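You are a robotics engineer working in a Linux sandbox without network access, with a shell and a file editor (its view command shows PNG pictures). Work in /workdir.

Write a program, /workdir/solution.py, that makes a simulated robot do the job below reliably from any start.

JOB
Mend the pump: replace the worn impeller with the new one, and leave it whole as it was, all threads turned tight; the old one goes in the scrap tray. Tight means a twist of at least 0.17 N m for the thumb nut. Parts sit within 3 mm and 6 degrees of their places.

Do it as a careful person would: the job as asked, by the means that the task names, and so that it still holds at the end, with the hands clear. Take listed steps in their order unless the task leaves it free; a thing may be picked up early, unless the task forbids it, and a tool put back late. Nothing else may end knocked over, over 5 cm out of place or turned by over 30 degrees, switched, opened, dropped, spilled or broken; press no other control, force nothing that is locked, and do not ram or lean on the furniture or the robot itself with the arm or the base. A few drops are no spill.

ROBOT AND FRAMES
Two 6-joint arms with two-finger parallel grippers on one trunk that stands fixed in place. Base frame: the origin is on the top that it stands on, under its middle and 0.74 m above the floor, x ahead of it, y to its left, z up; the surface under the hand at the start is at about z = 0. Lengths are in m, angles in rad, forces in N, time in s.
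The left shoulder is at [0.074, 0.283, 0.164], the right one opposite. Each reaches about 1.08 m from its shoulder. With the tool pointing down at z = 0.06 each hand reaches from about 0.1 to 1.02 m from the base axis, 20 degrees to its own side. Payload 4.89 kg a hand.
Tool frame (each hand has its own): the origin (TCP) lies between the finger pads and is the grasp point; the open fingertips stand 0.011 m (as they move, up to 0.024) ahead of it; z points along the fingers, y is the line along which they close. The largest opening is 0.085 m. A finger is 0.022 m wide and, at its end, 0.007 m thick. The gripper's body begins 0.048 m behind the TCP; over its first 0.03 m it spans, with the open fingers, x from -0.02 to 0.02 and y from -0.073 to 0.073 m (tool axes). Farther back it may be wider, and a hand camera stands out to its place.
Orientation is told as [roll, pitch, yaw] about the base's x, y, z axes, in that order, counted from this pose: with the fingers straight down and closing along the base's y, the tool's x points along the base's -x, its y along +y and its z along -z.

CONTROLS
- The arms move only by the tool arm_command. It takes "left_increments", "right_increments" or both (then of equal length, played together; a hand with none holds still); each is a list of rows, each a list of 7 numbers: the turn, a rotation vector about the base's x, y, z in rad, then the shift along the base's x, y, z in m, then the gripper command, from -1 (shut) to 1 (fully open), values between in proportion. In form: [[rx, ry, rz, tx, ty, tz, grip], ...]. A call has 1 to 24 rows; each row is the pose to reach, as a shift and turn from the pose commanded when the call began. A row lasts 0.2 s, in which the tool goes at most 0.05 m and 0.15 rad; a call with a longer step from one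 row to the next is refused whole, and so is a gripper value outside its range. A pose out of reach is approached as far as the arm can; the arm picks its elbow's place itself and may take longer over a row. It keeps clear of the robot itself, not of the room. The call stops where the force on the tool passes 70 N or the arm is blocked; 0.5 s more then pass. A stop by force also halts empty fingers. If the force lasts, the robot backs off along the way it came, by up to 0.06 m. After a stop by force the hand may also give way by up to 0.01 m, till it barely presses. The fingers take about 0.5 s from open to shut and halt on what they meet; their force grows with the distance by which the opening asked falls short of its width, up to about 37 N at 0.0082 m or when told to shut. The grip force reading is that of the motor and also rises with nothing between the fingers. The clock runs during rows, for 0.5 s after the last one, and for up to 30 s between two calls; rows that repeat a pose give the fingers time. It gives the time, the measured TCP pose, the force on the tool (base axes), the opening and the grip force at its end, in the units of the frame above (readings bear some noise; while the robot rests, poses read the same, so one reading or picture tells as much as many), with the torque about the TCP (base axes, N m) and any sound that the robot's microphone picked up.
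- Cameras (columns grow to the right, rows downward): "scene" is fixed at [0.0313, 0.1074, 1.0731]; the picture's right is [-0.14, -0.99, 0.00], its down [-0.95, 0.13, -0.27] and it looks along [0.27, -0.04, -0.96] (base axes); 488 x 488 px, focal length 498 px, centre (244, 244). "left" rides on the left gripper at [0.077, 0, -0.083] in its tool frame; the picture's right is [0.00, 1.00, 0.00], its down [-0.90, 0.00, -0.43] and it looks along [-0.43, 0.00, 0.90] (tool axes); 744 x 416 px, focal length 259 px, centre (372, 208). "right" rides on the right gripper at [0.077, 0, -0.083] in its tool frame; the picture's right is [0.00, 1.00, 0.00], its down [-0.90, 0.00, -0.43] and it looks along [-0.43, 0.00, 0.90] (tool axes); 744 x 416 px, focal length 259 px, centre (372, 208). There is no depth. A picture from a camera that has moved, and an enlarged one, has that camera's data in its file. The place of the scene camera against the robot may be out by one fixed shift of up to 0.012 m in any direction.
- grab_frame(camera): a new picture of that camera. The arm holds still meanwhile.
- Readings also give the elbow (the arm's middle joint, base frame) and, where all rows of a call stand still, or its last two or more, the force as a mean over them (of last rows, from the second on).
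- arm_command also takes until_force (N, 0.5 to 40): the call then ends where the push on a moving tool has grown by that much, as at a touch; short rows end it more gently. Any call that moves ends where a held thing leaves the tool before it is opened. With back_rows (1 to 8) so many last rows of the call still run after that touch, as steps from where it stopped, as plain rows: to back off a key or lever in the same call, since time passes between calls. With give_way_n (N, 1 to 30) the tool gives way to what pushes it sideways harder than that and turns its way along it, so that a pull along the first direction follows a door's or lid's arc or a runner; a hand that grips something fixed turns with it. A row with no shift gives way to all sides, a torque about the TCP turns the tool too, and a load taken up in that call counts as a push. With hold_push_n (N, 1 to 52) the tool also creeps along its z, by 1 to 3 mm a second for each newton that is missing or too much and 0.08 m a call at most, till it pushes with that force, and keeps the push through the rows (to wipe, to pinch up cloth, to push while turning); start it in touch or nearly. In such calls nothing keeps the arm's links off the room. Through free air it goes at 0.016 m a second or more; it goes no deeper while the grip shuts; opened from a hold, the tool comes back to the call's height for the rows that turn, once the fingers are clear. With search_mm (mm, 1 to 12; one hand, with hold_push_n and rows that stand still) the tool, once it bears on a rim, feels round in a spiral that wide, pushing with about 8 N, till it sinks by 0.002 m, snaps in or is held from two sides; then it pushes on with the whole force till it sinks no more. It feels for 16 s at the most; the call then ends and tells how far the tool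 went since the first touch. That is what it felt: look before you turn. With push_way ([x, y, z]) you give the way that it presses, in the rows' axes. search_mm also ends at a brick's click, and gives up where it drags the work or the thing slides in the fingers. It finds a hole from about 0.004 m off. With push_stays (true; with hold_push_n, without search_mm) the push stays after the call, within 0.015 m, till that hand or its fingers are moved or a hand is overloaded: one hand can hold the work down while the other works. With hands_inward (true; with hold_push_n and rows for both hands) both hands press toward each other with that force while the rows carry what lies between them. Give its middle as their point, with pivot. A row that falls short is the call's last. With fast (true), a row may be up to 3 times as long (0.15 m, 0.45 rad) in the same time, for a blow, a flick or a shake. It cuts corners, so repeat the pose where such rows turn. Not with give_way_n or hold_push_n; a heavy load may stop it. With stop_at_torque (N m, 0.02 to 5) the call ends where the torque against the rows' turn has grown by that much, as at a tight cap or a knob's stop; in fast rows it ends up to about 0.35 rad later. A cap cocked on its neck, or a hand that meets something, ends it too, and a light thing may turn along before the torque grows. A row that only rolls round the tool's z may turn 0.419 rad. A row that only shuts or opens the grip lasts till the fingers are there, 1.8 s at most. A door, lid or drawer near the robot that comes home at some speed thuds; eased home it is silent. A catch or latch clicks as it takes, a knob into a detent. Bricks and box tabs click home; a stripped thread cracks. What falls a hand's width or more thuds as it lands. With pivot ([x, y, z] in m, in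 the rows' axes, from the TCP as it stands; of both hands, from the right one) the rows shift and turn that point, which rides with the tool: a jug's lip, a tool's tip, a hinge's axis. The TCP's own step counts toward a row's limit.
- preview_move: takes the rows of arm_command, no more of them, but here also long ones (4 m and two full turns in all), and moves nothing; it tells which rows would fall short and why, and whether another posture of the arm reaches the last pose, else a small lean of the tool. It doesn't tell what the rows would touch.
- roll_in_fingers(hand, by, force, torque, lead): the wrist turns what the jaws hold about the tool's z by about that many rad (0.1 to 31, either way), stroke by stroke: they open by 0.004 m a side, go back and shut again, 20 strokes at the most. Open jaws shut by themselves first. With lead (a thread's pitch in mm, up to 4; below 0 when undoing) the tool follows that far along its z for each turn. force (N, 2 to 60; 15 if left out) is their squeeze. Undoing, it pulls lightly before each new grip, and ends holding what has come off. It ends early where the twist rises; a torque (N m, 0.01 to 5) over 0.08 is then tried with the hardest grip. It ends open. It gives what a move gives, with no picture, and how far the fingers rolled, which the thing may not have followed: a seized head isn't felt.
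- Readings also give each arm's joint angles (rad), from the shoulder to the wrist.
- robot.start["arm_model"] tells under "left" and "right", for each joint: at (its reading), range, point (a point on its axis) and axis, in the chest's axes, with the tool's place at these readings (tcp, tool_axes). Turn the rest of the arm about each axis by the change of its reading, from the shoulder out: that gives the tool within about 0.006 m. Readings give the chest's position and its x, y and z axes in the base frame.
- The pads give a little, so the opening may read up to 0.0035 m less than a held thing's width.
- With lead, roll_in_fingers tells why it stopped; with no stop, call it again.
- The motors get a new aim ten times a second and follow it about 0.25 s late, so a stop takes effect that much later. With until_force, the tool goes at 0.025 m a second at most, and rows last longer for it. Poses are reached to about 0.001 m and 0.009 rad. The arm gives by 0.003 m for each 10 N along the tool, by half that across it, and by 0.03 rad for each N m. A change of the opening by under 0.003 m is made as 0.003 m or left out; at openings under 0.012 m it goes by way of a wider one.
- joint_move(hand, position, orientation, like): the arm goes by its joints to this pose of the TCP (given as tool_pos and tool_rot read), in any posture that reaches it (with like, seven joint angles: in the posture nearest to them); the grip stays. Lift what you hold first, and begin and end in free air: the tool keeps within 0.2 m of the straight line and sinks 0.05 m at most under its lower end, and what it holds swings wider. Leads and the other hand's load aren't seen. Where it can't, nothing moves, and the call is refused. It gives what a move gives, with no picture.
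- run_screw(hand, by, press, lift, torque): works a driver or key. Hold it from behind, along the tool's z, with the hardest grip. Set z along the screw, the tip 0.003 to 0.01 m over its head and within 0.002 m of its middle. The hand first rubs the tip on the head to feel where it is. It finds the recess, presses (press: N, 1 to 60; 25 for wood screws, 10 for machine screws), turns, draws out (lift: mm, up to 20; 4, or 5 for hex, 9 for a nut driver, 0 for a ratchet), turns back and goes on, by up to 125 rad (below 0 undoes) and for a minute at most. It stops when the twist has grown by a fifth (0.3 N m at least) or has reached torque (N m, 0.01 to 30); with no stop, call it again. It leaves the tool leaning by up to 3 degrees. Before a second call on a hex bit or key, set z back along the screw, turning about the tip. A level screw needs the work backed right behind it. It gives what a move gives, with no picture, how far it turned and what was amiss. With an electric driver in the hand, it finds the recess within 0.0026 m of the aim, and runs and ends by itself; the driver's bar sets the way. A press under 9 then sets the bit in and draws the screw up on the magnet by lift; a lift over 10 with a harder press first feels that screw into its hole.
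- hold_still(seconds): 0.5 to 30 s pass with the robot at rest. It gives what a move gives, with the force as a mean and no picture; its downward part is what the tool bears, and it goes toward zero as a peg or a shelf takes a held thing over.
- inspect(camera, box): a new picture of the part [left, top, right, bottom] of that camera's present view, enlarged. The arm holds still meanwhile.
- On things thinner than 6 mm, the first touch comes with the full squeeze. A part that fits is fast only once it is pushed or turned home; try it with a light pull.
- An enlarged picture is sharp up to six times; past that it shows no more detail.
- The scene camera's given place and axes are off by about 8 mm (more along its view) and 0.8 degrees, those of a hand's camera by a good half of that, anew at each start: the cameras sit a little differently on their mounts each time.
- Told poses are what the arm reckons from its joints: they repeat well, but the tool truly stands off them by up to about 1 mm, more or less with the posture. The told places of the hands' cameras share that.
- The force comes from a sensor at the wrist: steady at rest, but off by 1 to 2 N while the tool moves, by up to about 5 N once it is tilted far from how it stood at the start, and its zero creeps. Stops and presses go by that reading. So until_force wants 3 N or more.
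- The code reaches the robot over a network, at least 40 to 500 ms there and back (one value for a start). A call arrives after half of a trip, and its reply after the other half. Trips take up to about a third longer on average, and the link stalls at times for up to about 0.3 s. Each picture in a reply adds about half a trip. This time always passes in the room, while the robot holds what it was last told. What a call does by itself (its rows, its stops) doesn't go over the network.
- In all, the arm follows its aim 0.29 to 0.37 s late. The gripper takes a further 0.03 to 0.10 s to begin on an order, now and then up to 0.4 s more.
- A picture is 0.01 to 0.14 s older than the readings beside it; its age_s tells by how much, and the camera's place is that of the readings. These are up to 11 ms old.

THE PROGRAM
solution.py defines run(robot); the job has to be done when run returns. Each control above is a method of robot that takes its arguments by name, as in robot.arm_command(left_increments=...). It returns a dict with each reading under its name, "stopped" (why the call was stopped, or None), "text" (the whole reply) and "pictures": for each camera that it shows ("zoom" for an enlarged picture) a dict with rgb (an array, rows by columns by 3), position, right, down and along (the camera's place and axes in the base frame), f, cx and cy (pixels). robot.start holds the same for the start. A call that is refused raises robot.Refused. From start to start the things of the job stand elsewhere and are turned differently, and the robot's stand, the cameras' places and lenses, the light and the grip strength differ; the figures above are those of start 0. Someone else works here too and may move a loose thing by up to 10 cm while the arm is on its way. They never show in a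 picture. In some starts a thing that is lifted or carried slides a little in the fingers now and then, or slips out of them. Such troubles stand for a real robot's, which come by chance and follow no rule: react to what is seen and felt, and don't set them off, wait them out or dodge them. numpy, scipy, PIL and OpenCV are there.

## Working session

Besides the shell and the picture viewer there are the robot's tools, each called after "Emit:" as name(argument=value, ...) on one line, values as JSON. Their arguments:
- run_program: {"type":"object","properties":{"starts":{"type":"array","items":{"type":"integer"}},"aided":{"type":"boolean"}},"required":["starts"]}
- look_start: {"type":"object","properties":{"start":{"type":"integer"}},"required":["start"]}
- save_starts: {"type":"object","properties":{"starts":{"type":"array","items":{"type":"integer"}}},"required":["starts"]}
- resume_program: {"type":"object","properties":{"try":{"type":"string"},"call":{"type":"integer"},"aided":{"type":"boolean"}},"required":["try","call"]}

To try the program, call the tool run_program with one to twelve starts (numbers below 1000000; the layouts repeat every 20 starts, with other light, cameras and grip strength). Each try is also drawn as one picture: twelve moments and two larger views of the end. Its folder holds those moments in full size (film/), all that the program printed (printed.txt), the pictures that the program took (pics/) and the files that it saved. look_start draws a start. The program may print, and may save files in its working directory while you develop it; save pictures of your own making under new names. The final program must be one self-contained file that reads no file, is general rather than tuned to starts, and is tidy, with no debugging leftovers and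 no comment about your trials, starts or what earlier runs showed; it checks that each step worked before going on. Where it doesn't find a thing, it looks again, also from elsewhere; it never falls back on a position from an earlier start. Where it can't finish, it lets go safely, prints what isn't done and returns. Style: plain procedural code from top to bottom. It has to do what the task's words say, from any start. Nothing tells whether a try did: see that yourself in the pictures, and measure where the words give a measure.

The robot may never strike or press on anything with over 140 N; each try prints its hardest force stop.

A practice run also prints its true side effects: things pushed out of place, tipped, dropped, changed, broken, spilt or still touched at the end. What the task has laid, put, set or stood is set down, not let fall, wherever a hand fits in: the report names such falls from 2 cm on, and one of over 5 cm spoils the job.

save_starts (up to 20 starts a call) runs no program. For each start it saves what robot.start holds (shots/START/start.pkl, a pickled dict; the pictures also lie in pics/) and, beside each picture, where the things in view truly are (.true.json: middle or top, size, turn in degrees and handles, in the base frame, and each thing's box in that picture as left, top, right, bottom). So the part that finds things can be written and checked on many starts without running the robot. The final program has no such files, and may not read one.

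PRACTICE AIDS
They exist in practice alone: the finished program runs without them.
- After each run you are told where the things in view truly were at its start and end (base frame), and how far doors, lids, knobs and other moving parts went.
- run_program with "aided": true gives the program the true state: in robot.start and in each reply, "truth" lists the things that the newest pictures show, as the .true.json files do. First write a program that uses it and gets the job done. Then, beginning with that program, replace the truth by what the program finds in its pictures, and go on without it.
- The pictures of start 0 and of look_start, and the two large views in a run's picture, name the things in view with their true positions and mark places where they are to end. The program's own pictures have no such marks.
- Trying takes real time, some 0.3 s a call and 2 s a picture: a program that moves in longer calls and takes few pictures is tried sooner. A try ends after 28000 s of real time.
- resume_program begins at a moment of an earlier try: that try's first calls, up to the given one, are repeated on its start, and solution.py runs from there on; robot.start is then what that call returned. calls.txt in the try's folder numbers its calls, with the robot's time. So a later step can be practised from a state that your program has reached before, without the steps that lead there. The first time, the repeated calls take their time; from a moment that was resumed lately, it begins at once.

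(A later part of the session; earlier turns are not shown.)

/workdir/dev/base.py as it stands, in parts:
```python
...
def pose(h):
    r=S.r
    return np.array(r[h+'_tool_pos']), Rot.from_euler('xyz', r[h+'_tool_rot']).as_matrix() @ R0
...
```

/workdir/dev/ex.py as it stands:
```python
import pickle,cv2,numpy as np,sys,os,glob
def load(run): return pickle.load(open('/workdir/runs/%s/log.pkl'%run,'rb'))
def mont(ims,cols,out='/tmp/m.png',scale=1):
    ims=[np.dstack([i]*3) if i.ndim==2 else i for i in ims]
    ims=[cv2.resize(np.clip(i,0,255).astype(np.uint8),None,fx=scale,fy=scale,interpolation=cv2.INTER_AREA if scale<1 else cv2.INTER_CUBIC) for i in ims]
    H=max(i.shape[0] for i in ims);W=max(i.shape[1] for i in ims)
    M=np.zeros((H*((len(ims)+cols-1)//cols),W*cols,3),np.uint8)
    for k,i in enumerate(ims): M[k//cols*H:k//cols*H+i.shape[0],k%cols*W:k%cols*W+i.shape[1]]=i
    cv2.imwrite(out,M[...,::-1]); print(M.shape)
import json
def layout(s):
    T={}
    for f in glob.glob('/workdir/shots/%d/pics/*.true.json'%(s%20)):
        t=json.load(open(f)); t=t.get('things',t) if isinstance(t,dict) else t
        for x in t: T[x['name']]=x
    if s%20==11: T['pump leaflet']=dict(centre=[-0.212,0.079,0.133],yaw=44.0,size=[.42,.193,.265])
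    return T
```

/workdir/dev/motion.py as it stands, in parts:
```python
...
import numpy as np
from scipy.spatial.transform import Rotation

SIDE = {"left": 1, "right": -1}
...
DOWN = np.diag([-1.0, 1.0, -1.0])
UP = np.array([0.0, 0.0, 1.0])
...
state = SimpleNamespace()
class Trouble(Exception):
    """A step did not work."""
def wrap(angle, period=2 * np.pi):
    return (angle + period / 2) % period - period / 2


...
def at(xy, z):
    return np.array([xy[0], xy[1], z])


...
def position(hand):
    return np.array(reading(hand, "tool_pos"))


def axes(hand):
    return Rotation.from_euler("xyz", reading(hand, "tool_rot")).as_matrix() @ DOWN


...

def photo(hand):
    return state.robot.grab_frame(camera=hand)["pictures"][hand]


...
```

Emit:
run_program(starts=[30,31,32,33,34,35,36,37,38,39], aided=true)

```text
start 30: the program ran to its end; ended at 62 s after 30 calls; force stops 0; side effects: none; picture: runs/018_start30/film.png
truly, at the start (base frame, m): roof cooler pump middle [0.202, 0.043, 0.083], turned -154.0 degrees; new impeller middle [0.184, 0.305, 0.021], turned -68.0 degrees; pump cover middle [0.199, 0.048, 0.159], turned -154.0 degrees; thumb nut middle [0.232, 0.064, 0.167], turned -154.0 degrees; thumb nut middle [0.167, 0.033, 0.167], turned -154.0 degrees; pump strainer middle [0.199, 0.048, 0.167], turned -154.0 degrees; scrap top [0.298, -0.201, 0.004], turned -119.0 degrees; pump leaflet middle [0.559, 0.104, 0.133], turned -87.0 degrees; scrap tray middle [0.298, -0.201, 0.011], turned -119.0 degrees; spares board middle [0.278, 0.392, 0.01], turned -94.0 degrees
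truly, at the end (base frame, m): roof cooler pump middle [0.202, 0.043, 0.083], turned -154.0 degrees; new impeller middle [0.184, 0.305, 0.021], turned -68.0 degrees; pump cover middle [0.199, 0.048, 0.159], turned -154.0 degrees; thumb nut middle [0.232, 0.064, 0.167], turned -154.0 degrees; thumb nut middle [0.167, 0.033, 0.167], turned -154.0 degrees; pump strainer middle [0.199, 0.048, 0.167], turned -154.0 degrees; scrap top [0.298, -0.201, 0.004], turned -119.0 degrees; scrap tray middle [0.298, -0.201, 0.011], turned -119.0 degrees; pump leaflet middle [0.559, 0.104, 0.133], turned -87.0 degrees
.
.
.

start 31: the program ran to its end; ended at 59 s after 29 calls; force stops 0; side effects: none; picture: runs/018_start31/film.png
truly, at the start (base frame, m): roof cooler pump middle [0.18, -0.088, 0.083], turned 82.0 degrees; new impeller middle [-0.104, -0.227, 0.021], turned -150.0 degrees; pump cover middle [0.186, -0.089, 0.159], turned 82.0 degrees; thumb nut middle [0.182, -0.124, 0.167], turned 82.0 degrees; thumb nut middle [0.191, -0.053, 0.167], turned 82.0 degrees; pump strainer middle [0.186, -0.089, 0.167], turned 82.0 degrees; scrap top [0.156, 0.165, 0.004], turned 33.0 degrees; teapot crown middle [0.382, 0.028, 0.018], turned 51.0 degrees
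truly, at the end (base frame, m): roof cooler pump middle [0.18, -0.088, 0.083], turned 82.0 degrees; new impeller middle [-0.104, -0.227, 0.021], turned -150.0 degrees; pump cover middle [0.186, -0.089, 0.159], turned 82.0 degrees; thumb nut middle [0.182, -0.124, 0.167], turned 82.0 degrees; thumb nut middle [0.191, -0.053, 0.167], turned 82.0 degrees; pump strainer middle [0.186, -0.089, 0.167], turned 82.0 degrees; scrap top [0.156, 0.165, 0.004], turned 33.0 degrees; teapot crown middle [0.382, 0.028, 0.018], turned 51.0 degrees; scrap tray middle [0.156, 0.165, 0.011], turned 33.0 degrees
.
.
.

start 32: the program ran to its end; ended at 63 s after 30 calls; force stops 0; side effects: none; picture: runs/018_start32/film.png
truly, at the start (base frame, m): roof cooler pump middle [0.182, 0.009, 0.083], turned -72.0 degrees; new impeller middle [0.249, 0.192, 0.019], turned -95.0 degrees; pump cover middle [0.176, 0.007, 0.159], turned -72.0 degrees; thumb nut middle [0.165, 0.041, 0.167], turned -72.0 degrees; pump strainer middle [0.176, 0.007, 0.167], turned -72.0 degrees; scrap top [0.33, -0.212, 0.004], turned -69.0 degrees; pump leaflet middle [0.56, 0.079, 0.133], turned -95.0 degrees
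truly, at the end (base frame, m): roof cooler pump middle [0.182, 0.009, 0.083], turned -72.0 degrees; new impeller middle [0.249, 0.192, 0.019], turned -95.0 degrees; pump cover middle [0.176, 0.007, 0.159], turned -72.0 degrees; thumb nut middle [0.165, 0.041, 0.167], turned -72.0 degrees; thumb nut middle [0.188, -0.027, 0.167], turned -72.0 degrees; pump strainer middle [0.176, 0.007, 0.167], turned -72.0 degrees; scrap top [0.33, -0.212, 0.004], turned -69.0 degrees; teapot crown middle [0.1, -0.24, 0.018], turned -84.0 degrees; scrap tray middle [0.33, -0.212, 0.011], turned -69.0 degrees
.
.
.

start 33: the program ran to its end; ended at 62 s after 30 calls; force stops 0; side effects: none; picture: runs/018_start33/film.png
truly, at the start (base frame, m): roof cooler pump middle [0.257, 0.005, 0.083], turned -138.0 degrees; new impeller middle [0.306, 0.23, 0.021], turned 106.0 degrees; pump cover middle [0.253, 0.01, 0.159], turned -138.0 degrees; thumb nut middle [0.28, 0.033, 0.167], turned -138.0 degrees; thumb nut middle [0.226, -0.014, 0.167], turned -138.0 degrees; pump strainer middle [0.253, 0.01, 0.167], turned -138.0 degrees; scrap top [0.392, -0.185, 0.004], turned -76.0 degrees; pump leaflet middle [0.575, 0.151, 0.133], turned -90.0 degrees; scrap tray middle [0.392, -0.185, 0.011], turned -76.0 degrees; spares board middle [0.292, 0.288, 0.01], turned -107.0 degrees
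truly, at the end (base frame, m): roof cooler pump middle [0.257, 0.005, 0.083], turned -138.0 degrees; new impeller middle [0.306, 0.23, 0.021], turned 106.0 degrees; pump cover middle [0.253, 0.01, 0.159], turned -138.0 degrees; thumb nut middle [0.28, 0.033, 0.167], turned -138.0 degrees; thumb nut middle [0.226, -0.014, 0.167], turned -138.0 degrees; pump strainer middle [0.253, 0.01, 0.167], turned -138.0 degrees; scrap top [0.392, -0.185, 0.004], turned -76.0 degrees; scrap tray middle [0.392, -0.185, 0.011], turned -76.0 degrees; pump leaflet middle [0.575, 0.151, 0.133], turned -90.0 degrees; teapot crown middle [0.1, -0.24, 0.018], turned -84.0 degrees
.
.
.

start 34: the program ran to its end; ended at 60 s after 30 calls; force stops 0; side effects: none; picture: runs/018_start34/film.png
truly, at the start (base frame, m): roof cooler pump middle [0.256, 0.078, 0.083], turned -111.0 degrees; new impeller middle [0.293, 0.282, 0.021], turned 3.0 degrees; pump cover middle [0.25, 0.081, 0.159], turned -111.0 degrees; thumb nut middle [0.263, 0.114, 0.167], turned -111.0 degrees; thumb nut middle [0.237, 0.047, 0.167], turned -111.0 degrees; pump strainer middle [0.25, 0.081, 0.167], turned -111.0 degrees; scrap top [0.271, -0.113, 0.004], turned -96.0 degrees; pump leaflet middle [0.57, 0.086, 0.133], turned -94.0 degrees; spares board middle [0.278, 0.394, 0.01], turned -82.0 degrees; scrap tray middle [0.271, -0.113, 0.011], turned -96.0 degrees
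truly, at the end (base frame, m): roof cooler pump middle [0.256, 0.078, 0.083], turned -111.0 degrees; new impeller middle [0.293, 0.282, 0.021], turned 3.0 degrees; pump cover middle [0.25, 0.081, 0.159], turned -111.0 degrees; thumb nut middle [0.263, 0.114, 0.167], turned -111.0 degrees; thumb nut middle [0.237, 0.047, 0.167], turned -111.0 degrees; pump strainer middle [0.25, 0.081, 0.167], turned -111.0 degrees; scrap top [0.271, -0.113, 0.004], turned -96.0 degrees; scrap tray middle [0.271, -0.113, 0.011], turned -96.0 degrees; pump leaflet middle [0.57, 0.086, 0.133], turned -94.0 degrees
.
.
.

start 35: the program ran to its end; ended at 60 s after 30 calls; force stops 0; side effects: none; picture: runs/018_start35/film.png
truly, at the start (base frame, m): roof cooler pump middle [0.177, 0.059, 0.083], turned -45.0 degrees; new impeller middle [0.21, 0.294, 0.021], turned -46.0 degrees; pump cover middle [0.173, 0.054, 0.159], turned -45.0 degrees; thumb nut middle [0.147, 0.08, 0.167], turned -45.0 degrees; thumb nut middle [0.198, 0.029, 0.167], turned -45.0 degrees; pump strainer middle [0.173, 0.054, 0.167], turned -45.0 degrees; scrap top [0.312, -0.224, 0.004], turned -119.0 degrees; pump leaflet middle [0.565, 0.079, 0.133], turned -90.0 degrees; scrap tray middle [0.312, -0.224, 0.011], turned -119.0 degrees
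truly, at the end (base frame, m): roof cooler pump middle [0.177, 0.059, 0.083], turned -45.0 degrees; new impeller middle [0.21, 0.294, 0.021], turned -46.0 degrees; pump cover middle [0.173, 0.054, 0.159], turned -45.0 degrees; thumb nut middle [0.147, 0.08, 0.167], turned -45.0 degrees; thumb nut middle [0.198, 0.029, 0.167], turned -45.0 degrees; pump strainer middle [0.173, 0.054, 0.167], turned -45.0 degrees
.
.
.

start 36: the program ran to its end; ended at 67 s after 30 calls; force stops 0; side effects: none; picture: runs/018_start36/film.png
truly, at the start (base frame, m): roof cooler pump middle [0.328, 0.017, 0.083], turned -101.0 degrees; new impeller middle [0.188, 0.295, 0.021], turned -95.0 degrees; pump cover middle [0.322, 0.019, 0.159], turned -101.0 degrees; thumb nut middle [0.328, 0.054, 0.167], turned -101.0 degrees; thumb nut middle [0.315, -0.017, 0.167], turned -101.0 degrees; pump strainer middle [0.322, 0.019, 0.167], turned -101.0 degrees; scrap top [0.282, -0.165, 0.004], turned -72.0 degrees; pump leaflet middle [0.558, 0.041, 0.133], turned -86.0 degrees
truly, at the end (base frame, m): roof cooler pump middle [0.328, 0.017, 0.083], turned -101.0 degrees; new impeller middle [0.188, 0.295, 0.021], turned -95.0 degrees; pump cover middle [0.322, 0.019, 0.159], turned -101.0 degrees; thumb nut middle [0.328, 0.054, 0.167], turned -101.0 degrees; thumb nut middle [0.315, -0.017, 0.167], turned -101.0 degrees; pump strainer middle [0.322, 0.019, 0.167], turned -101.0 degrees; scrap top [0.282, -0.165, 0.004], turned -72.0 degrees; pump leaflet middle [0.558, 0.041, 0.133], turned -86.0 degrees; scrap tray middle [0.282, -0.165, 0.011], turned -72.0 degrees
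.
.
.

start 37: the program ran to its end; ended at 61 s after 30 calls; force stops 0; side effects: none; picture: runs/018_start37/film.png
truly, at the start (base frame, m): roof cooler pump middle [0.187, 0.037, 0.083], turned -66.0 degrees; new impeller middle [0.173, 0.269, 0.021], turned -158.0 degrees; pump cover middle [0.182, 0.035, 0.159], turned -66.0 degrees; pump strainer middle [0.182, 0.035, 0.167], turned -66.0 degrees; scrap top [0.264, -0.194, 0.004], turned -109.0 degrees; pump leaflet middle [0.573, 0.023, 0.133], turned -93.0 degrees
truly, at the end (base frame, m): roof cooler pump middle [0.187, 0.037, 0.083], turned -66.0 degrees; new impeller middle [0.173, 0.269, 0.021], turned -158.0 degrees; pump cover middle [0.182, 0.035, 0.159], turned -66.0 degrees; thumb nut middle [0.167, 0.068, 0.167], turned -66.0 degrees; thumb nut middle [0.196, 0.002, 0.167], turned -66.0 degrees; pump strainer middle [0.182, 0.035, 0.167], turned -66.0 degrees; scrap top [0.264, -0.194, 0.004], turned -109.0 degrees; scrap tray middle [0.264, -0.194, 0.011], turned -109.0 degrees; teapot crown middle [0.1, -0.24, 0.018], turned -84.0 degrees
.
.
.

start 38: the program ran to its end; ended at 64 s after 30 calls; force stops 0; side effects: none; picture: runs/018_start38/film.png
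truly, at the start (base frame, m): roof cooler pump middle [0.188, 0.087, 0.083], turned -112.0 degrees; new impeller middle [0.249, 0.298, 0.021], turned -157.0 degrees; pump cover middle [0.182, 0.089, 0.159], turned -112.0 degrees; thumb nut middle [0.195, 0.122, 0.167], turned -112.0 degrees; thumb nut middle [0.168, 0.056, 0.167], turned -112.0 degrees; pump strainer middle [0.182, 0.089, 0.167], turned -112.0 degrees; scrap top [0.343, -0.169, 0.004], turned -101.0 degrees; pump leaflet middle [0.564, 0.123, 0.133], turned -92.0 degrees; scrap tray middle [0.343, -0.169, 0.011], turned -101.0 degrees
truly, at the end (base frame, m): roof cooler pump middle [0.188, 0.087, 0.083], turned -112.0 degrees; new impeller middle [0.249, 0.298, 0.021], turned -157.0 degrees; pump cover middle [0.182, 0.089, 0.159], turned -112.0 degrees; thumb nut middle [0.195, 0.122, 0.167], turned -112.0 degrees; thumb nut middle [0.168, 0.056, 0.167], turned -112.0 degrees; pump strainer middle [0.182, 0.089, 0.167], turned -112.0 degrees; scrap top [0.343, -0.169, 0.004], turned -101.0 degrees
.
.
.

start 39: the program ran to its end; ended at 62 s after 30 calls; force stops 0; side effects: none; picture: runs/018_start39/film.png
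truly, at the start (base frame, m): roof cooler pump middle [0.288, 0.074, 0.083], turned -98.0 degrees; new impeller middle [0.18, 0.206, 0.017], turned -151.0 degrees; pump cover middle [0.282, 0.075, 0.159], turned -98.0 degrees; thumb nut middle [0.287, 0.111, 0.167], turned -98.0 degrees; thumb nut middle [0.277, 0.039, 0.167], turned -98.0 degrees; pump strainer middle [0.282, 0.075, 0.167], turned -98.0 degrees; scrap top [0.369, -0.198, 0.004], turned -75.0 degrees; pump leaflet middle [0.578, 0.061, 0.133], turned -91.0 degrees; scrap tray middle [0.369, -0.198, 0.011], turned -75.0 degrees
truly, at the end (base frame, m): roof cooler pump middle [0.288, 0.074, 0.083], turned -98.0 degrees; new impeller middle [0.18, 0.206, 0.017], turned -151.0 degrees; pump cover middle [0.282, 0.075, 0.159], turned -98.0 degrees; thumb nut middle [0.287, 0.111, 0.167], turned -98.0 degrees; thumb nut middle [0.277, 0.039, 0.167], turned -98.0 degrees; pump strainer middle [0.282, 0.075, 0.167], turned -98.0 degrees; scrap top [0.369, -0.198, 0.004], turned -75.0 degrees; pump leaflet middle [0.578, 0.061, 0.133], turned -91.0 degrees
.
.
.
```

```bash
cd /workdir/dev; cat > t4.py <<'E'
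from ex import *
import glob
runs=sorted(glob.glob('/workdir/runs/01[78]_start*'),key=lambda r:int(r.split('start')[1]))
I=[]
for r in runs:
    L=load(os.path.basename(r)); I.append([l for l in L if l['tag']=='scene'][0]['pic']['rgb'])
mont(I,5,scale=0.8)
E
python t4.py
```

```text
(1560, 1950, 3)
```

View /tmp/m.png

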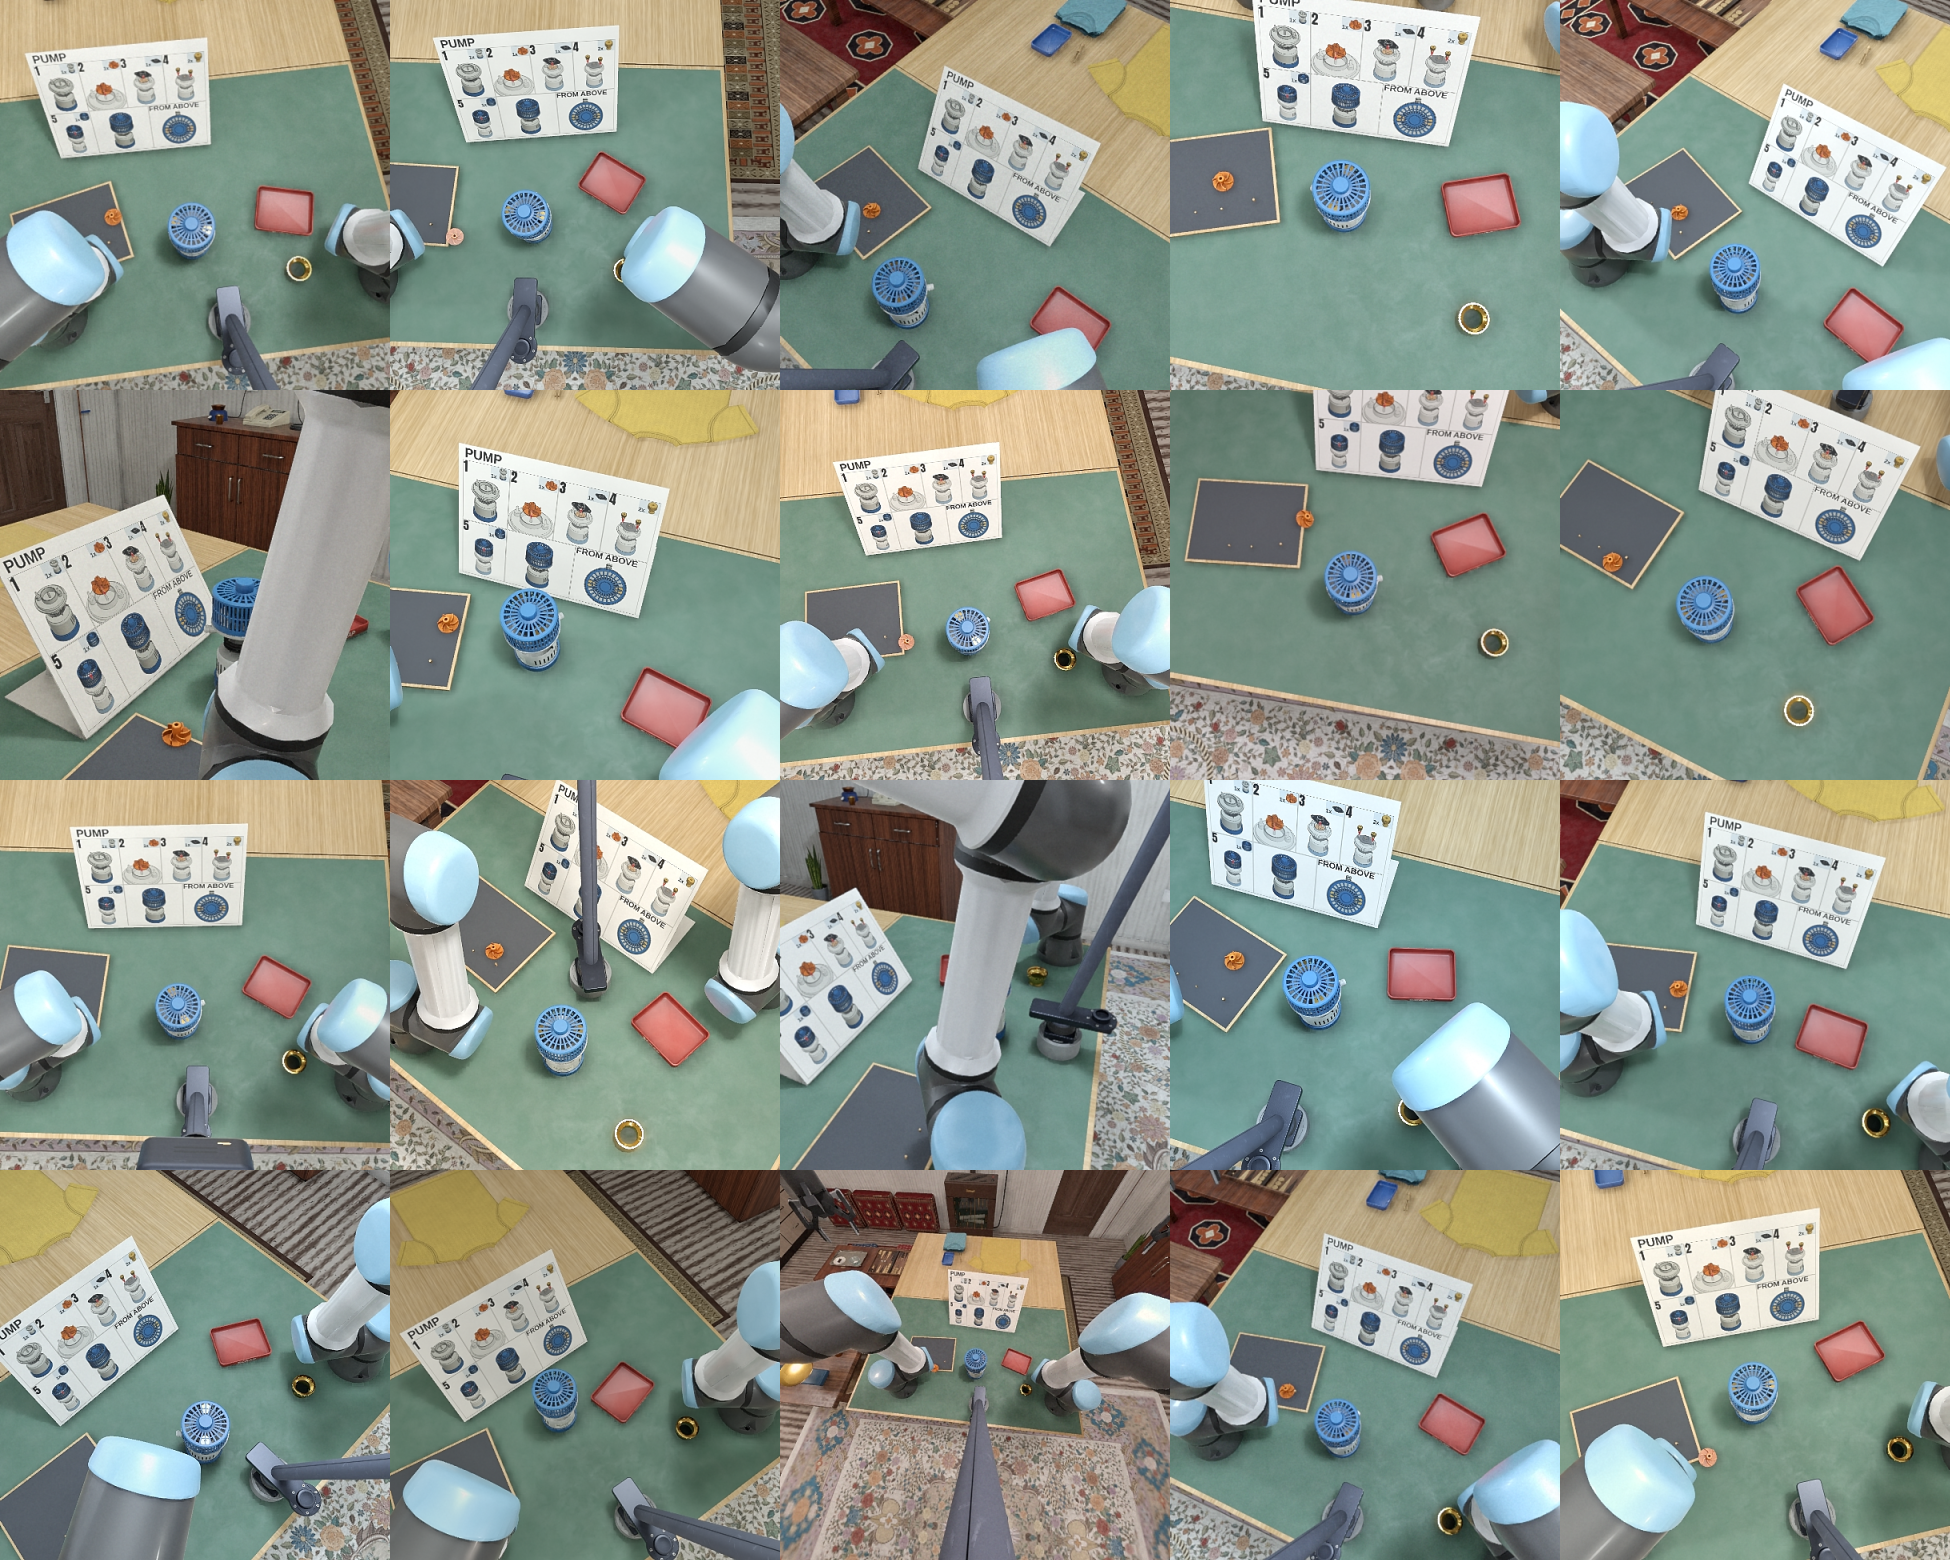

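```bash
cd /workdir/dev; python - <<'E'
s=open('motion.py').read()
s=s[:s.index('def photo(hand):')]
s=s.replace("from scipy.spatial.transform import Rotation","from scipy import ndimage, optimize\nfrom scipy.spatial import cKDTree\nfrom scipy.spatial.transform import Rotation")
open('p1_motion.py','w').write(s)
E
cat > p2_vision.py <<'E'
# ---------------------------------------------------------------- pictures

MAT_COLOUR = np.array([110.0, 142.0, 127.0])
# Lowest hue, highest hue (degrees) and least saturation, after balancing on the mat.
TINTS = {"mat": (125, 180, 0.12), "blue": (195, 230, 0.48), "red": (342, 372, 0.35),
         "orange": (12, 35, 0.5), "brass": (37, 62, 0.35)}


def camera_axes(picture):
    return np.array([picture["right"], picture["down"], picture["along"]], float).T


def make_view(hand, picture, tool_place, tool_axes):
    """A picture balanced on the mat's colour, with the pose of the tool that took it."""
    image = picture["rgb"].astype(np.float32)
    hue, saturation, value = cv2.split(cv2.cvtColor(image / 255, cv2.COLOR_RGB2HSV))
    mat = (hue > 115) & (hue < 182) & (saturation > 0.1) & (value > 0.15)
    if mat.mean() > 0.02:
        image *= (MAT_COLOUR / np.median(image[mat], axis=0)).astype(np.float32)
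    hsv = cv2.cvtColor(cv2.GaussianBlur(image, (0, 0), 0.6) / 255, cv2.COLOR_RGB2HSV)
    return SimpleNamespace(hand=hand, image=image, hsv=hsv, focal=picture["f"], tool_place=tool_place,
                           tool_axes=tool_axes, middle=np.array([picture["cx"], picture["cy"]]) - 0.5)


def photo(hand):
    picture = state.robot.grab_frame(camera=hand)["pictures"][hand]
    return make_view(hand, picture, position(hand), axes(hand))


def camera_pose(view, mount=None):
    offset, turn = mount or state.mount[view.hand]
    return view.tool_place + view.tool_axes @ offset, view.tool_axes @ turn


def project(view, points, mount=None):
    place, turn = camera_pose(view, mount)
    local = (points - place) @ turn
    return view.middle + view.focal * local[..., :2] / np.maximum(local[..., 2:], 1e-3)


def tint(view, name):
    low, high, least = TINTS[name]
    hue, saturation, value = cv2.split(view.hsv)
    return (((hue - low) % 360 < high - low) & (saturation > least) & (value > 0.15)).astype(np.float32)


def sample(view, layer, points):
    """The values of a picture layer at a sheet of points in the room; NaN outside the picture."""
    pixels = project(view, points).astype(np.float32)
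    return cv2.remap(layer, pixels, None, cv2.INTER_LINEAR, borderValue=(np.nan,) * 4)


def sheet(centre, z, half, cell):
    """A level square of points; its first index runs along x, its second along y."""
    steps = np.arange(-round(half / cell), round(half / cell) + 1) * cell
    x, y = np.meshgrid(centre[0] + steps, centre[1] + steps, indexing="ij")
    return np.dstack([x, y, np.full_like(x, z)])


def disc(radius, cell):
    steps = np.arange(-int(radius / cell), int(radius / cell) + 1) * cell
    inside = np.hypot(*np.meshgrid(steps, steps)) <= radius
    return (inside / inside.sum()).astype(np.float32)


def peak(scores):
    return np.unravel_index(np.argmax(scores), scores.shape)


# ---------------------------------------------------------------- the table

TABLE_MIDDLE, TABLE_HALF, TABLE_CELL = (0.3, 0.0), 0.9, 0.005
# The leaflet is a tent card; its corners as (towards the reader, along the fold, up).
TENT = np.array([(u, v, z) for u, z in ((0.0965, 0.0), (-0.06, 0.265), (-0.0965, 0.0)) for v in (-0.21, 0.21)])


def table_sheet(z):
    return sheet(TABLE_MIDDLE, z, TABLE_HALF, TABLE_CELL)


def tent_corners(pose):
    return Rotation.from_rotvec(UP * pose[2]).apply(TENT) + at(pose, 0.0)


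def outline(view, corners, shrink=1):
    """The pixels that a convex body covers."""
    mask = np.zeros((view.image.shape[0] // shrink, view.image.shape[1] // shrink), np.uint8)
    pixels = np.clip(project(view, corners) / shrink, -2000, 2000)
    return cv2.fillConvexPoly(mask, cv2.convexHull((pixels * 16).astype(np.int32)), 1, shift=4)


def find_mat(views):
    """The table cells seen as bare mat, and the cells within the mat's border."""
    ground = table_sheet(0.0)
    green = np.any([sample(view, tint(view, "mat"), ground) > 0.5 for view in views], axis=0)
    labels, _ = ndimage.label(ndimage.binary_opening(green, iterations=3))
    if not labels.any():
        raise Trouble("the mat was not found")
    bare = labels == 1 + np.argmax(np.bincount(labels.ravel())[1:])
    border = cv2.convexHull(cv2.findNonZero(bare.astype(np.uint8)))
    return bare, cv2.fillConvexPoly(np.zeros(bare.shape, np.uint8), border, 1) > 0


def find_leaflet(views, area):
    """Fit the tent card's outline to the white paper in all views; give its corners."""
    papers = []
    for view in views:
        _, saturation, value = cv2.split(view.hsv)
        papers.append(np.where(value < 0.3, 0, np.where((saturation < 0.13) & (value > 0.6), 1, -1)).astype(np.float32))
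    small = [cv2.resize(paper, None, fx=0.25, fy=0.25, interpolation=cv2.INTER_AREA) for paper in papers]

    def misfit(pose):
        corners = tent_corners(pose)
        return -sum(float((outline(view, corners, 4) * paper).sum()) for view, paper in zip(views, small))

    level = table_sheet(0.1)
    votes = np.nansum([sample(view, paper, level) for view, paper in zip(views, papers)], axis=0)
    middle = level[peak(np.where(area, ndimage.gaussian_filter(votes, 0.05 / TABLE_CELL), -np.inf))][:2]
    guesses = [np.array([*middle + offset, yaw]) for offset in sheet((0, 0), 0, 0.12, 0.06)[..., :2].reshape(-1, 2)
               for yaw in np.arange(0, 6.2, np.pi / 8)]
    fits = [optimize.minimize(misfit, guess, method="Nelder-Mead", options={
        "initial_simplex": guess + np.diag([0.03, 0.03, 0.2, 0])[:, :3], "xatol": 0.002, "fatol": 5})
        for guess in sorted(guesses, key=misfit)[:6]]
    return tent_corners(min(fits, key=lambda fit: fit.fun).x)


def find_patch(views, colour, z, radius, allowed):
    """Where on the table the views agree on a patch of that colour at that height, or None."""
    level = table_sheet(z)
    shares = []
    for view in views:
        layer = tint(view, colour)
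        layer[outline(view, state.leaflet) > 0] = np.nan
        shares.append(sample(view, layer, level))
    votes = np.nansum(shares, axis=0) / (np.isfinite(shares).sum(axis=0) + 1)
    scores = cv2.filter2D(votes.astype(np.float32), -1, disc(radius, TABLE_CELL)) * allowed
    best = peak(scores)
    if DEBUG: 
        s2=scores.copy(); s2[np.linalg.norm(level[...,:2]-level[best][:2],axis=2)<radius*2.5]=0; print('   ',colour,round(scores[best],2),round(s2.max(),2),end='')
    return level[best][:2] if scores[best] > 0.1 else None
E
cat > off.py <<'E'
from ex import *
import glob,time
DEBUG=True
def use(*parts):
    g=globals()
    exec(compile(''.join(open('/workdir/dev/'+p).read()+'\n' for p in parts),'parts','exec'),g)
def mk(l):
    h=l['hand']; r=l['read']
    return make_view(h,l['pic'],np.array(r[h+'_tool_pos']),Rotation.from_euler('xyz',r[h+'_tool_rot']).as_matrix()@DOWN)
def nominal():
    R=Rotation.from_euler('xyz',[-0.4448,0,np.pi/2]).as_matrix()
    state.mount={h:(np.array([0.077,0,-0.0831]),R) for h in SIDE}
def truth(L):
    T={}
    for l in L:
        for x in l['truth'] or []: T[x['name']]=x
    return T
def surveys(): return [os.path.basename(r) for r in sorted(glob.glob('/workdir/runs/01[78]_start*'),key=lambda r:int(r.split('start')[1]))]
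E
cat > t5.py <<'E'
import off
off.use('p1_motion.py','p2_vision.py')
from off import *
I=[]
for r in surveys():
    L=load(r); T={**layout(int(r.split('start')[1])),**truth(L)}; nominal(); t=time.time()
    V=[mk(l) for l in L if l['tag']=='survey']
    bare,area=find_mat(V); state.leaflet=find_leaflet(V,area)
    lf=T['pump leaflet']; c=state.leaflet[[0,1,4,5]].mean(0); d=state.leaflet[0]-state.leaflet[4]
    print(r,'leaf',np.round((c-lf['centre'])[:2]*1000),round(np.degrees(wrap(np.arctan2(d[1],d[0])-np.radians(lf['yaw']-90)))),end='')
    for col,z,rad,n in (('blue',0.188,0.05,'pump strainer'),('red',0.01,0.06,'scrap'),('orange',0.018,0.02,'new impeller')):
        p=find_patch(V,col,z,rad,area); print('',None if p is None else np.round((p-T[n].get('centre',T[n].get('top'))[:2])*1000),end='')
    print(' %.1fs'%(time.time()-t))
    I.append((bare*120+area*100).astype(np.uint8)[::-1,::-1])
mont(I,5)
E
python t5.py
```

```text
017_start20 leaf [-2.  3.] -2    blue 0.6 0.04 [3. 1.]    red 0.72 0.18 [ 3. -3.]    orange 0.72 0.32 [-1.  1.] 0.8s
017_start21 leaf [ 2. -1.] 0    blue 0.58 0.03 [6. 1.]    red 0.76 0.24 [6. 9.]    orange 0.65 0.24 [8. 0.] 0.6s
017_start22 leaf [0. 4.] -1    blue 0.67 0.04 [ 8. -4.]    red 0.73 0.28 [-3. 11.]    orange 0.62 0.23 [2. 2.] 0.6s
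017_start23 leaf [ 1. -3.] -1    blue 0.34 0.05 [-14.   7.]    red 0.58 0.1 [-8. 20.]    orange 0.57 0.26 [-2.  7.] 0.6s
017_start24 leaf [-1.  3.] -1    blue 0.59 0.03 [ 3. -3.]    red 0.7 0.24 [0. 6.]    orange 0.53 0.44 [-1. -2.] 0.6s
017_start25 leaf [-2.  3.] 0    blue 0.34 0.02 [  1. -16.]    red 0.74 0.24 [ 9. 10.]    orange 0.45 0.37 [-3.  1.] 0.7s
017_start26 leaf [-5. -2.] 0    blue 0.23 0.04 [  9. -25.]    red 0.69 0.24 [ 6. 14.]    orange 0.54 0.3 [-0.  2.] 0.8s
017_start27 leaf [-3.  0.] 0    blue 0.66 0.03 [3. 3.]    red 0.7 0.26 [ 4. -9.]    orange 0.57 0.4 [0. 3.] 0.7s
017_start28 leaf [0. 4.] 2    blue 0.57 0.06 [-11.   7.]    red 0.6 0.18 [-14.  18.]    orange 0.37 0.3 [-3. -5.] 0.8s
017_start29 leaf [3. 1.] -1    blue 0.42 0.05 [-8.  6.]    red 0.56 0.08 [10. 25.]    orange 0.61 0.17 [-3. -2.] 0.8s
018_start30 leaf [-4.  2.] 0    blue 0.63 0.02 [1. 2.]    red 0.75 0.22 [12. 11.]    orange 0.71 0.48 [-4.  5.] 0.8s
018_start31 leaf [-79. 109.] 50    blue 0.6 0.06 [4. 4.]    red 0.8 0.07 [ 9. 10.]    orange 0.43 0.42 [-201. -358.] 0.7s
018_start32 leaf [-3.  1.] -1    blue 0.55 0.03 [ 9. -2.]    red 0.72 0.28 [  5. -13.]    orange 0.48 0.21 [1. 3.] 0.7s
018_start33 leaf [3. 5.] -1    blue 0.48 0.03 [2. 0.]    red 0.83 0.24 [-2. 10.]    orange 0.65 0.27 [4. 0.] 0.6s
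018_start34 leaf [-5. -3.] 0    blue 0.43 0.02 [ 5. -1.]    red 0.78 0.3 [ 4. 13.]    orange 0.59 0.35 [ 7. -2.] 0.5s
018_start35 leaf [-7.  1.] 0    blue 0.56 0.04 [ 7. -4.]    red 0.7 0.3 [ 8. 14.]    orange 0.51 0.26 [  5. -14.] 0.5s
018_start36 leaf [-3.  3.] 0    blue 0.35 0.03 [ -2. -14.]    red 0.74 0.19 [  3. -25.]    orange 0.69 0.35 [2. 0.] 0.5s
018_start37 leaf [-3.  0.] 1    blue 0.69 0.04 [ 3. -5.]    red 0.76 0.26 [11.  9.]    orange 0.66 0.33 [ 2. -4.] 0.5s
018_start38 leaf [-4.  2.] -1    blue 0.68 0.04 [ 3. -4.]    red 0.77 0.22 [ -3. -16.]    orange 0.65 0.35 [ 1. -8.] 0.5s
018_start39 leaf [-1.  3.] -1    blue 0.31 0.01 [  8. -20.]    red 0.8 0.23 [1. 3.]    orange 0.41 0.37 [ 0. -1.] 0.6s
(1444, 1805, 3)
```

View /tmp/m.png

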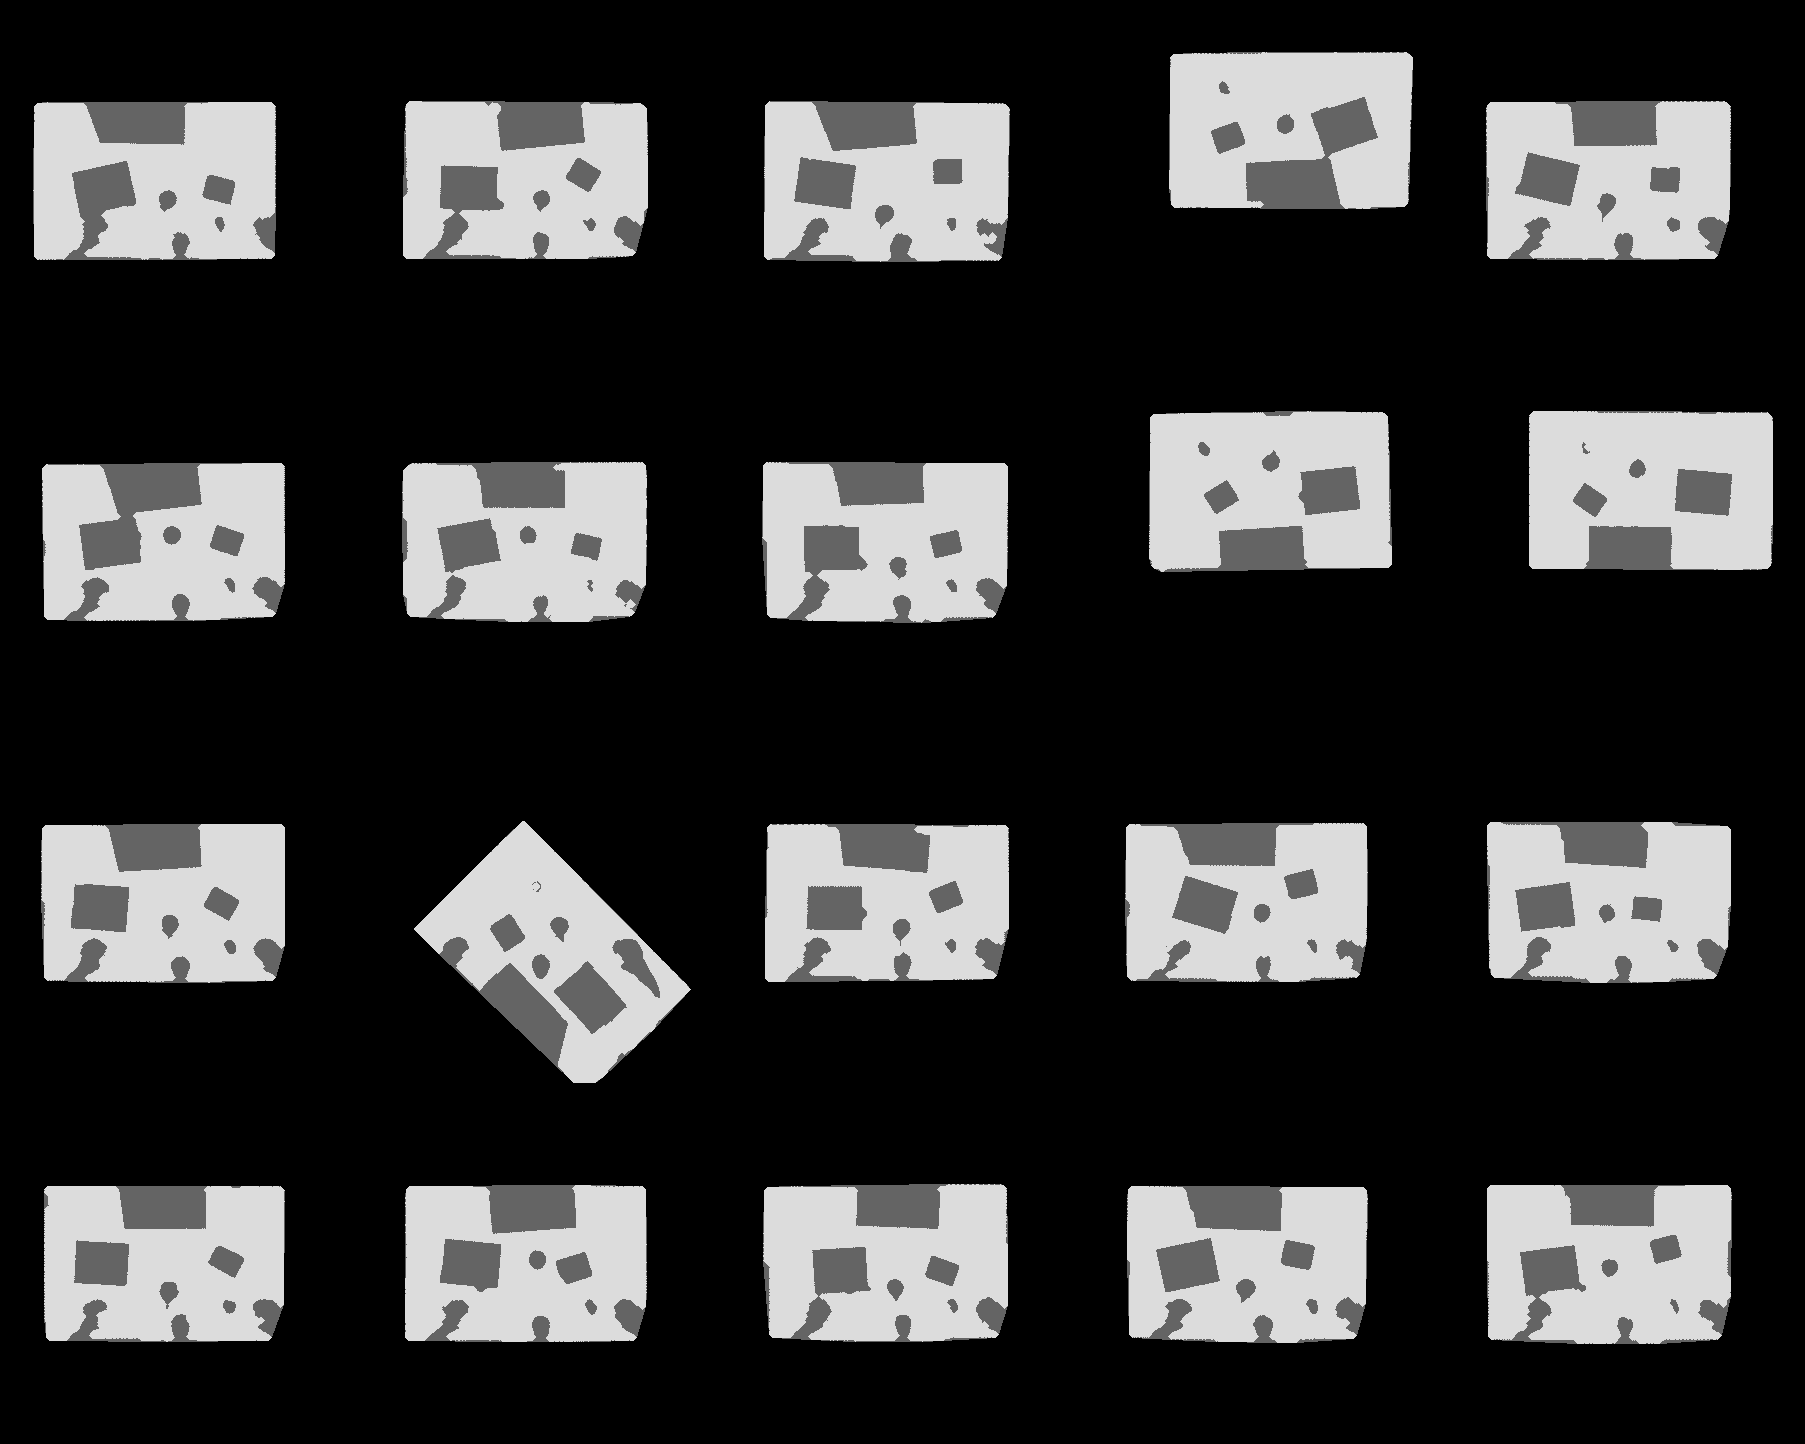

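```bash
cd /workdir/dev; cat > t6.py <<'E'
import off
off.use('p1_motion.py','p2_vision.py')
from off import *
r='018_start31'
L=load(r); T={**layout(int(r.split('start')[1])),**truth(L)}; nominal(); t=time.time()
V=[mk(l) for l in L if l['tag']=='survey']
bare,area=find_mat(V); state.leaflet=find_leaflet(V,area)
I=[]
for v in V:
    im=v.image.copy(); o=outline(v,state.leaflet); im[cv2.morphologyEx(o,cv2.MORPH_GRADIENT,np.ones((2,2)))>0]=(255,0,0)
    o=outline(v,tent_corners([-0.212,0.079,np.radians(44-90)])); im[cv2.morphologyEx(o,cv2.MORPH_GRADIENT,np.ones((2,2)))>0]=(0,0,255)
    im[tint(v,'orange')>0]=(255,0,255); I.append(im)
mont(I,2)
E
python t6.py
```

```text
(1248, 1488, 3)
```

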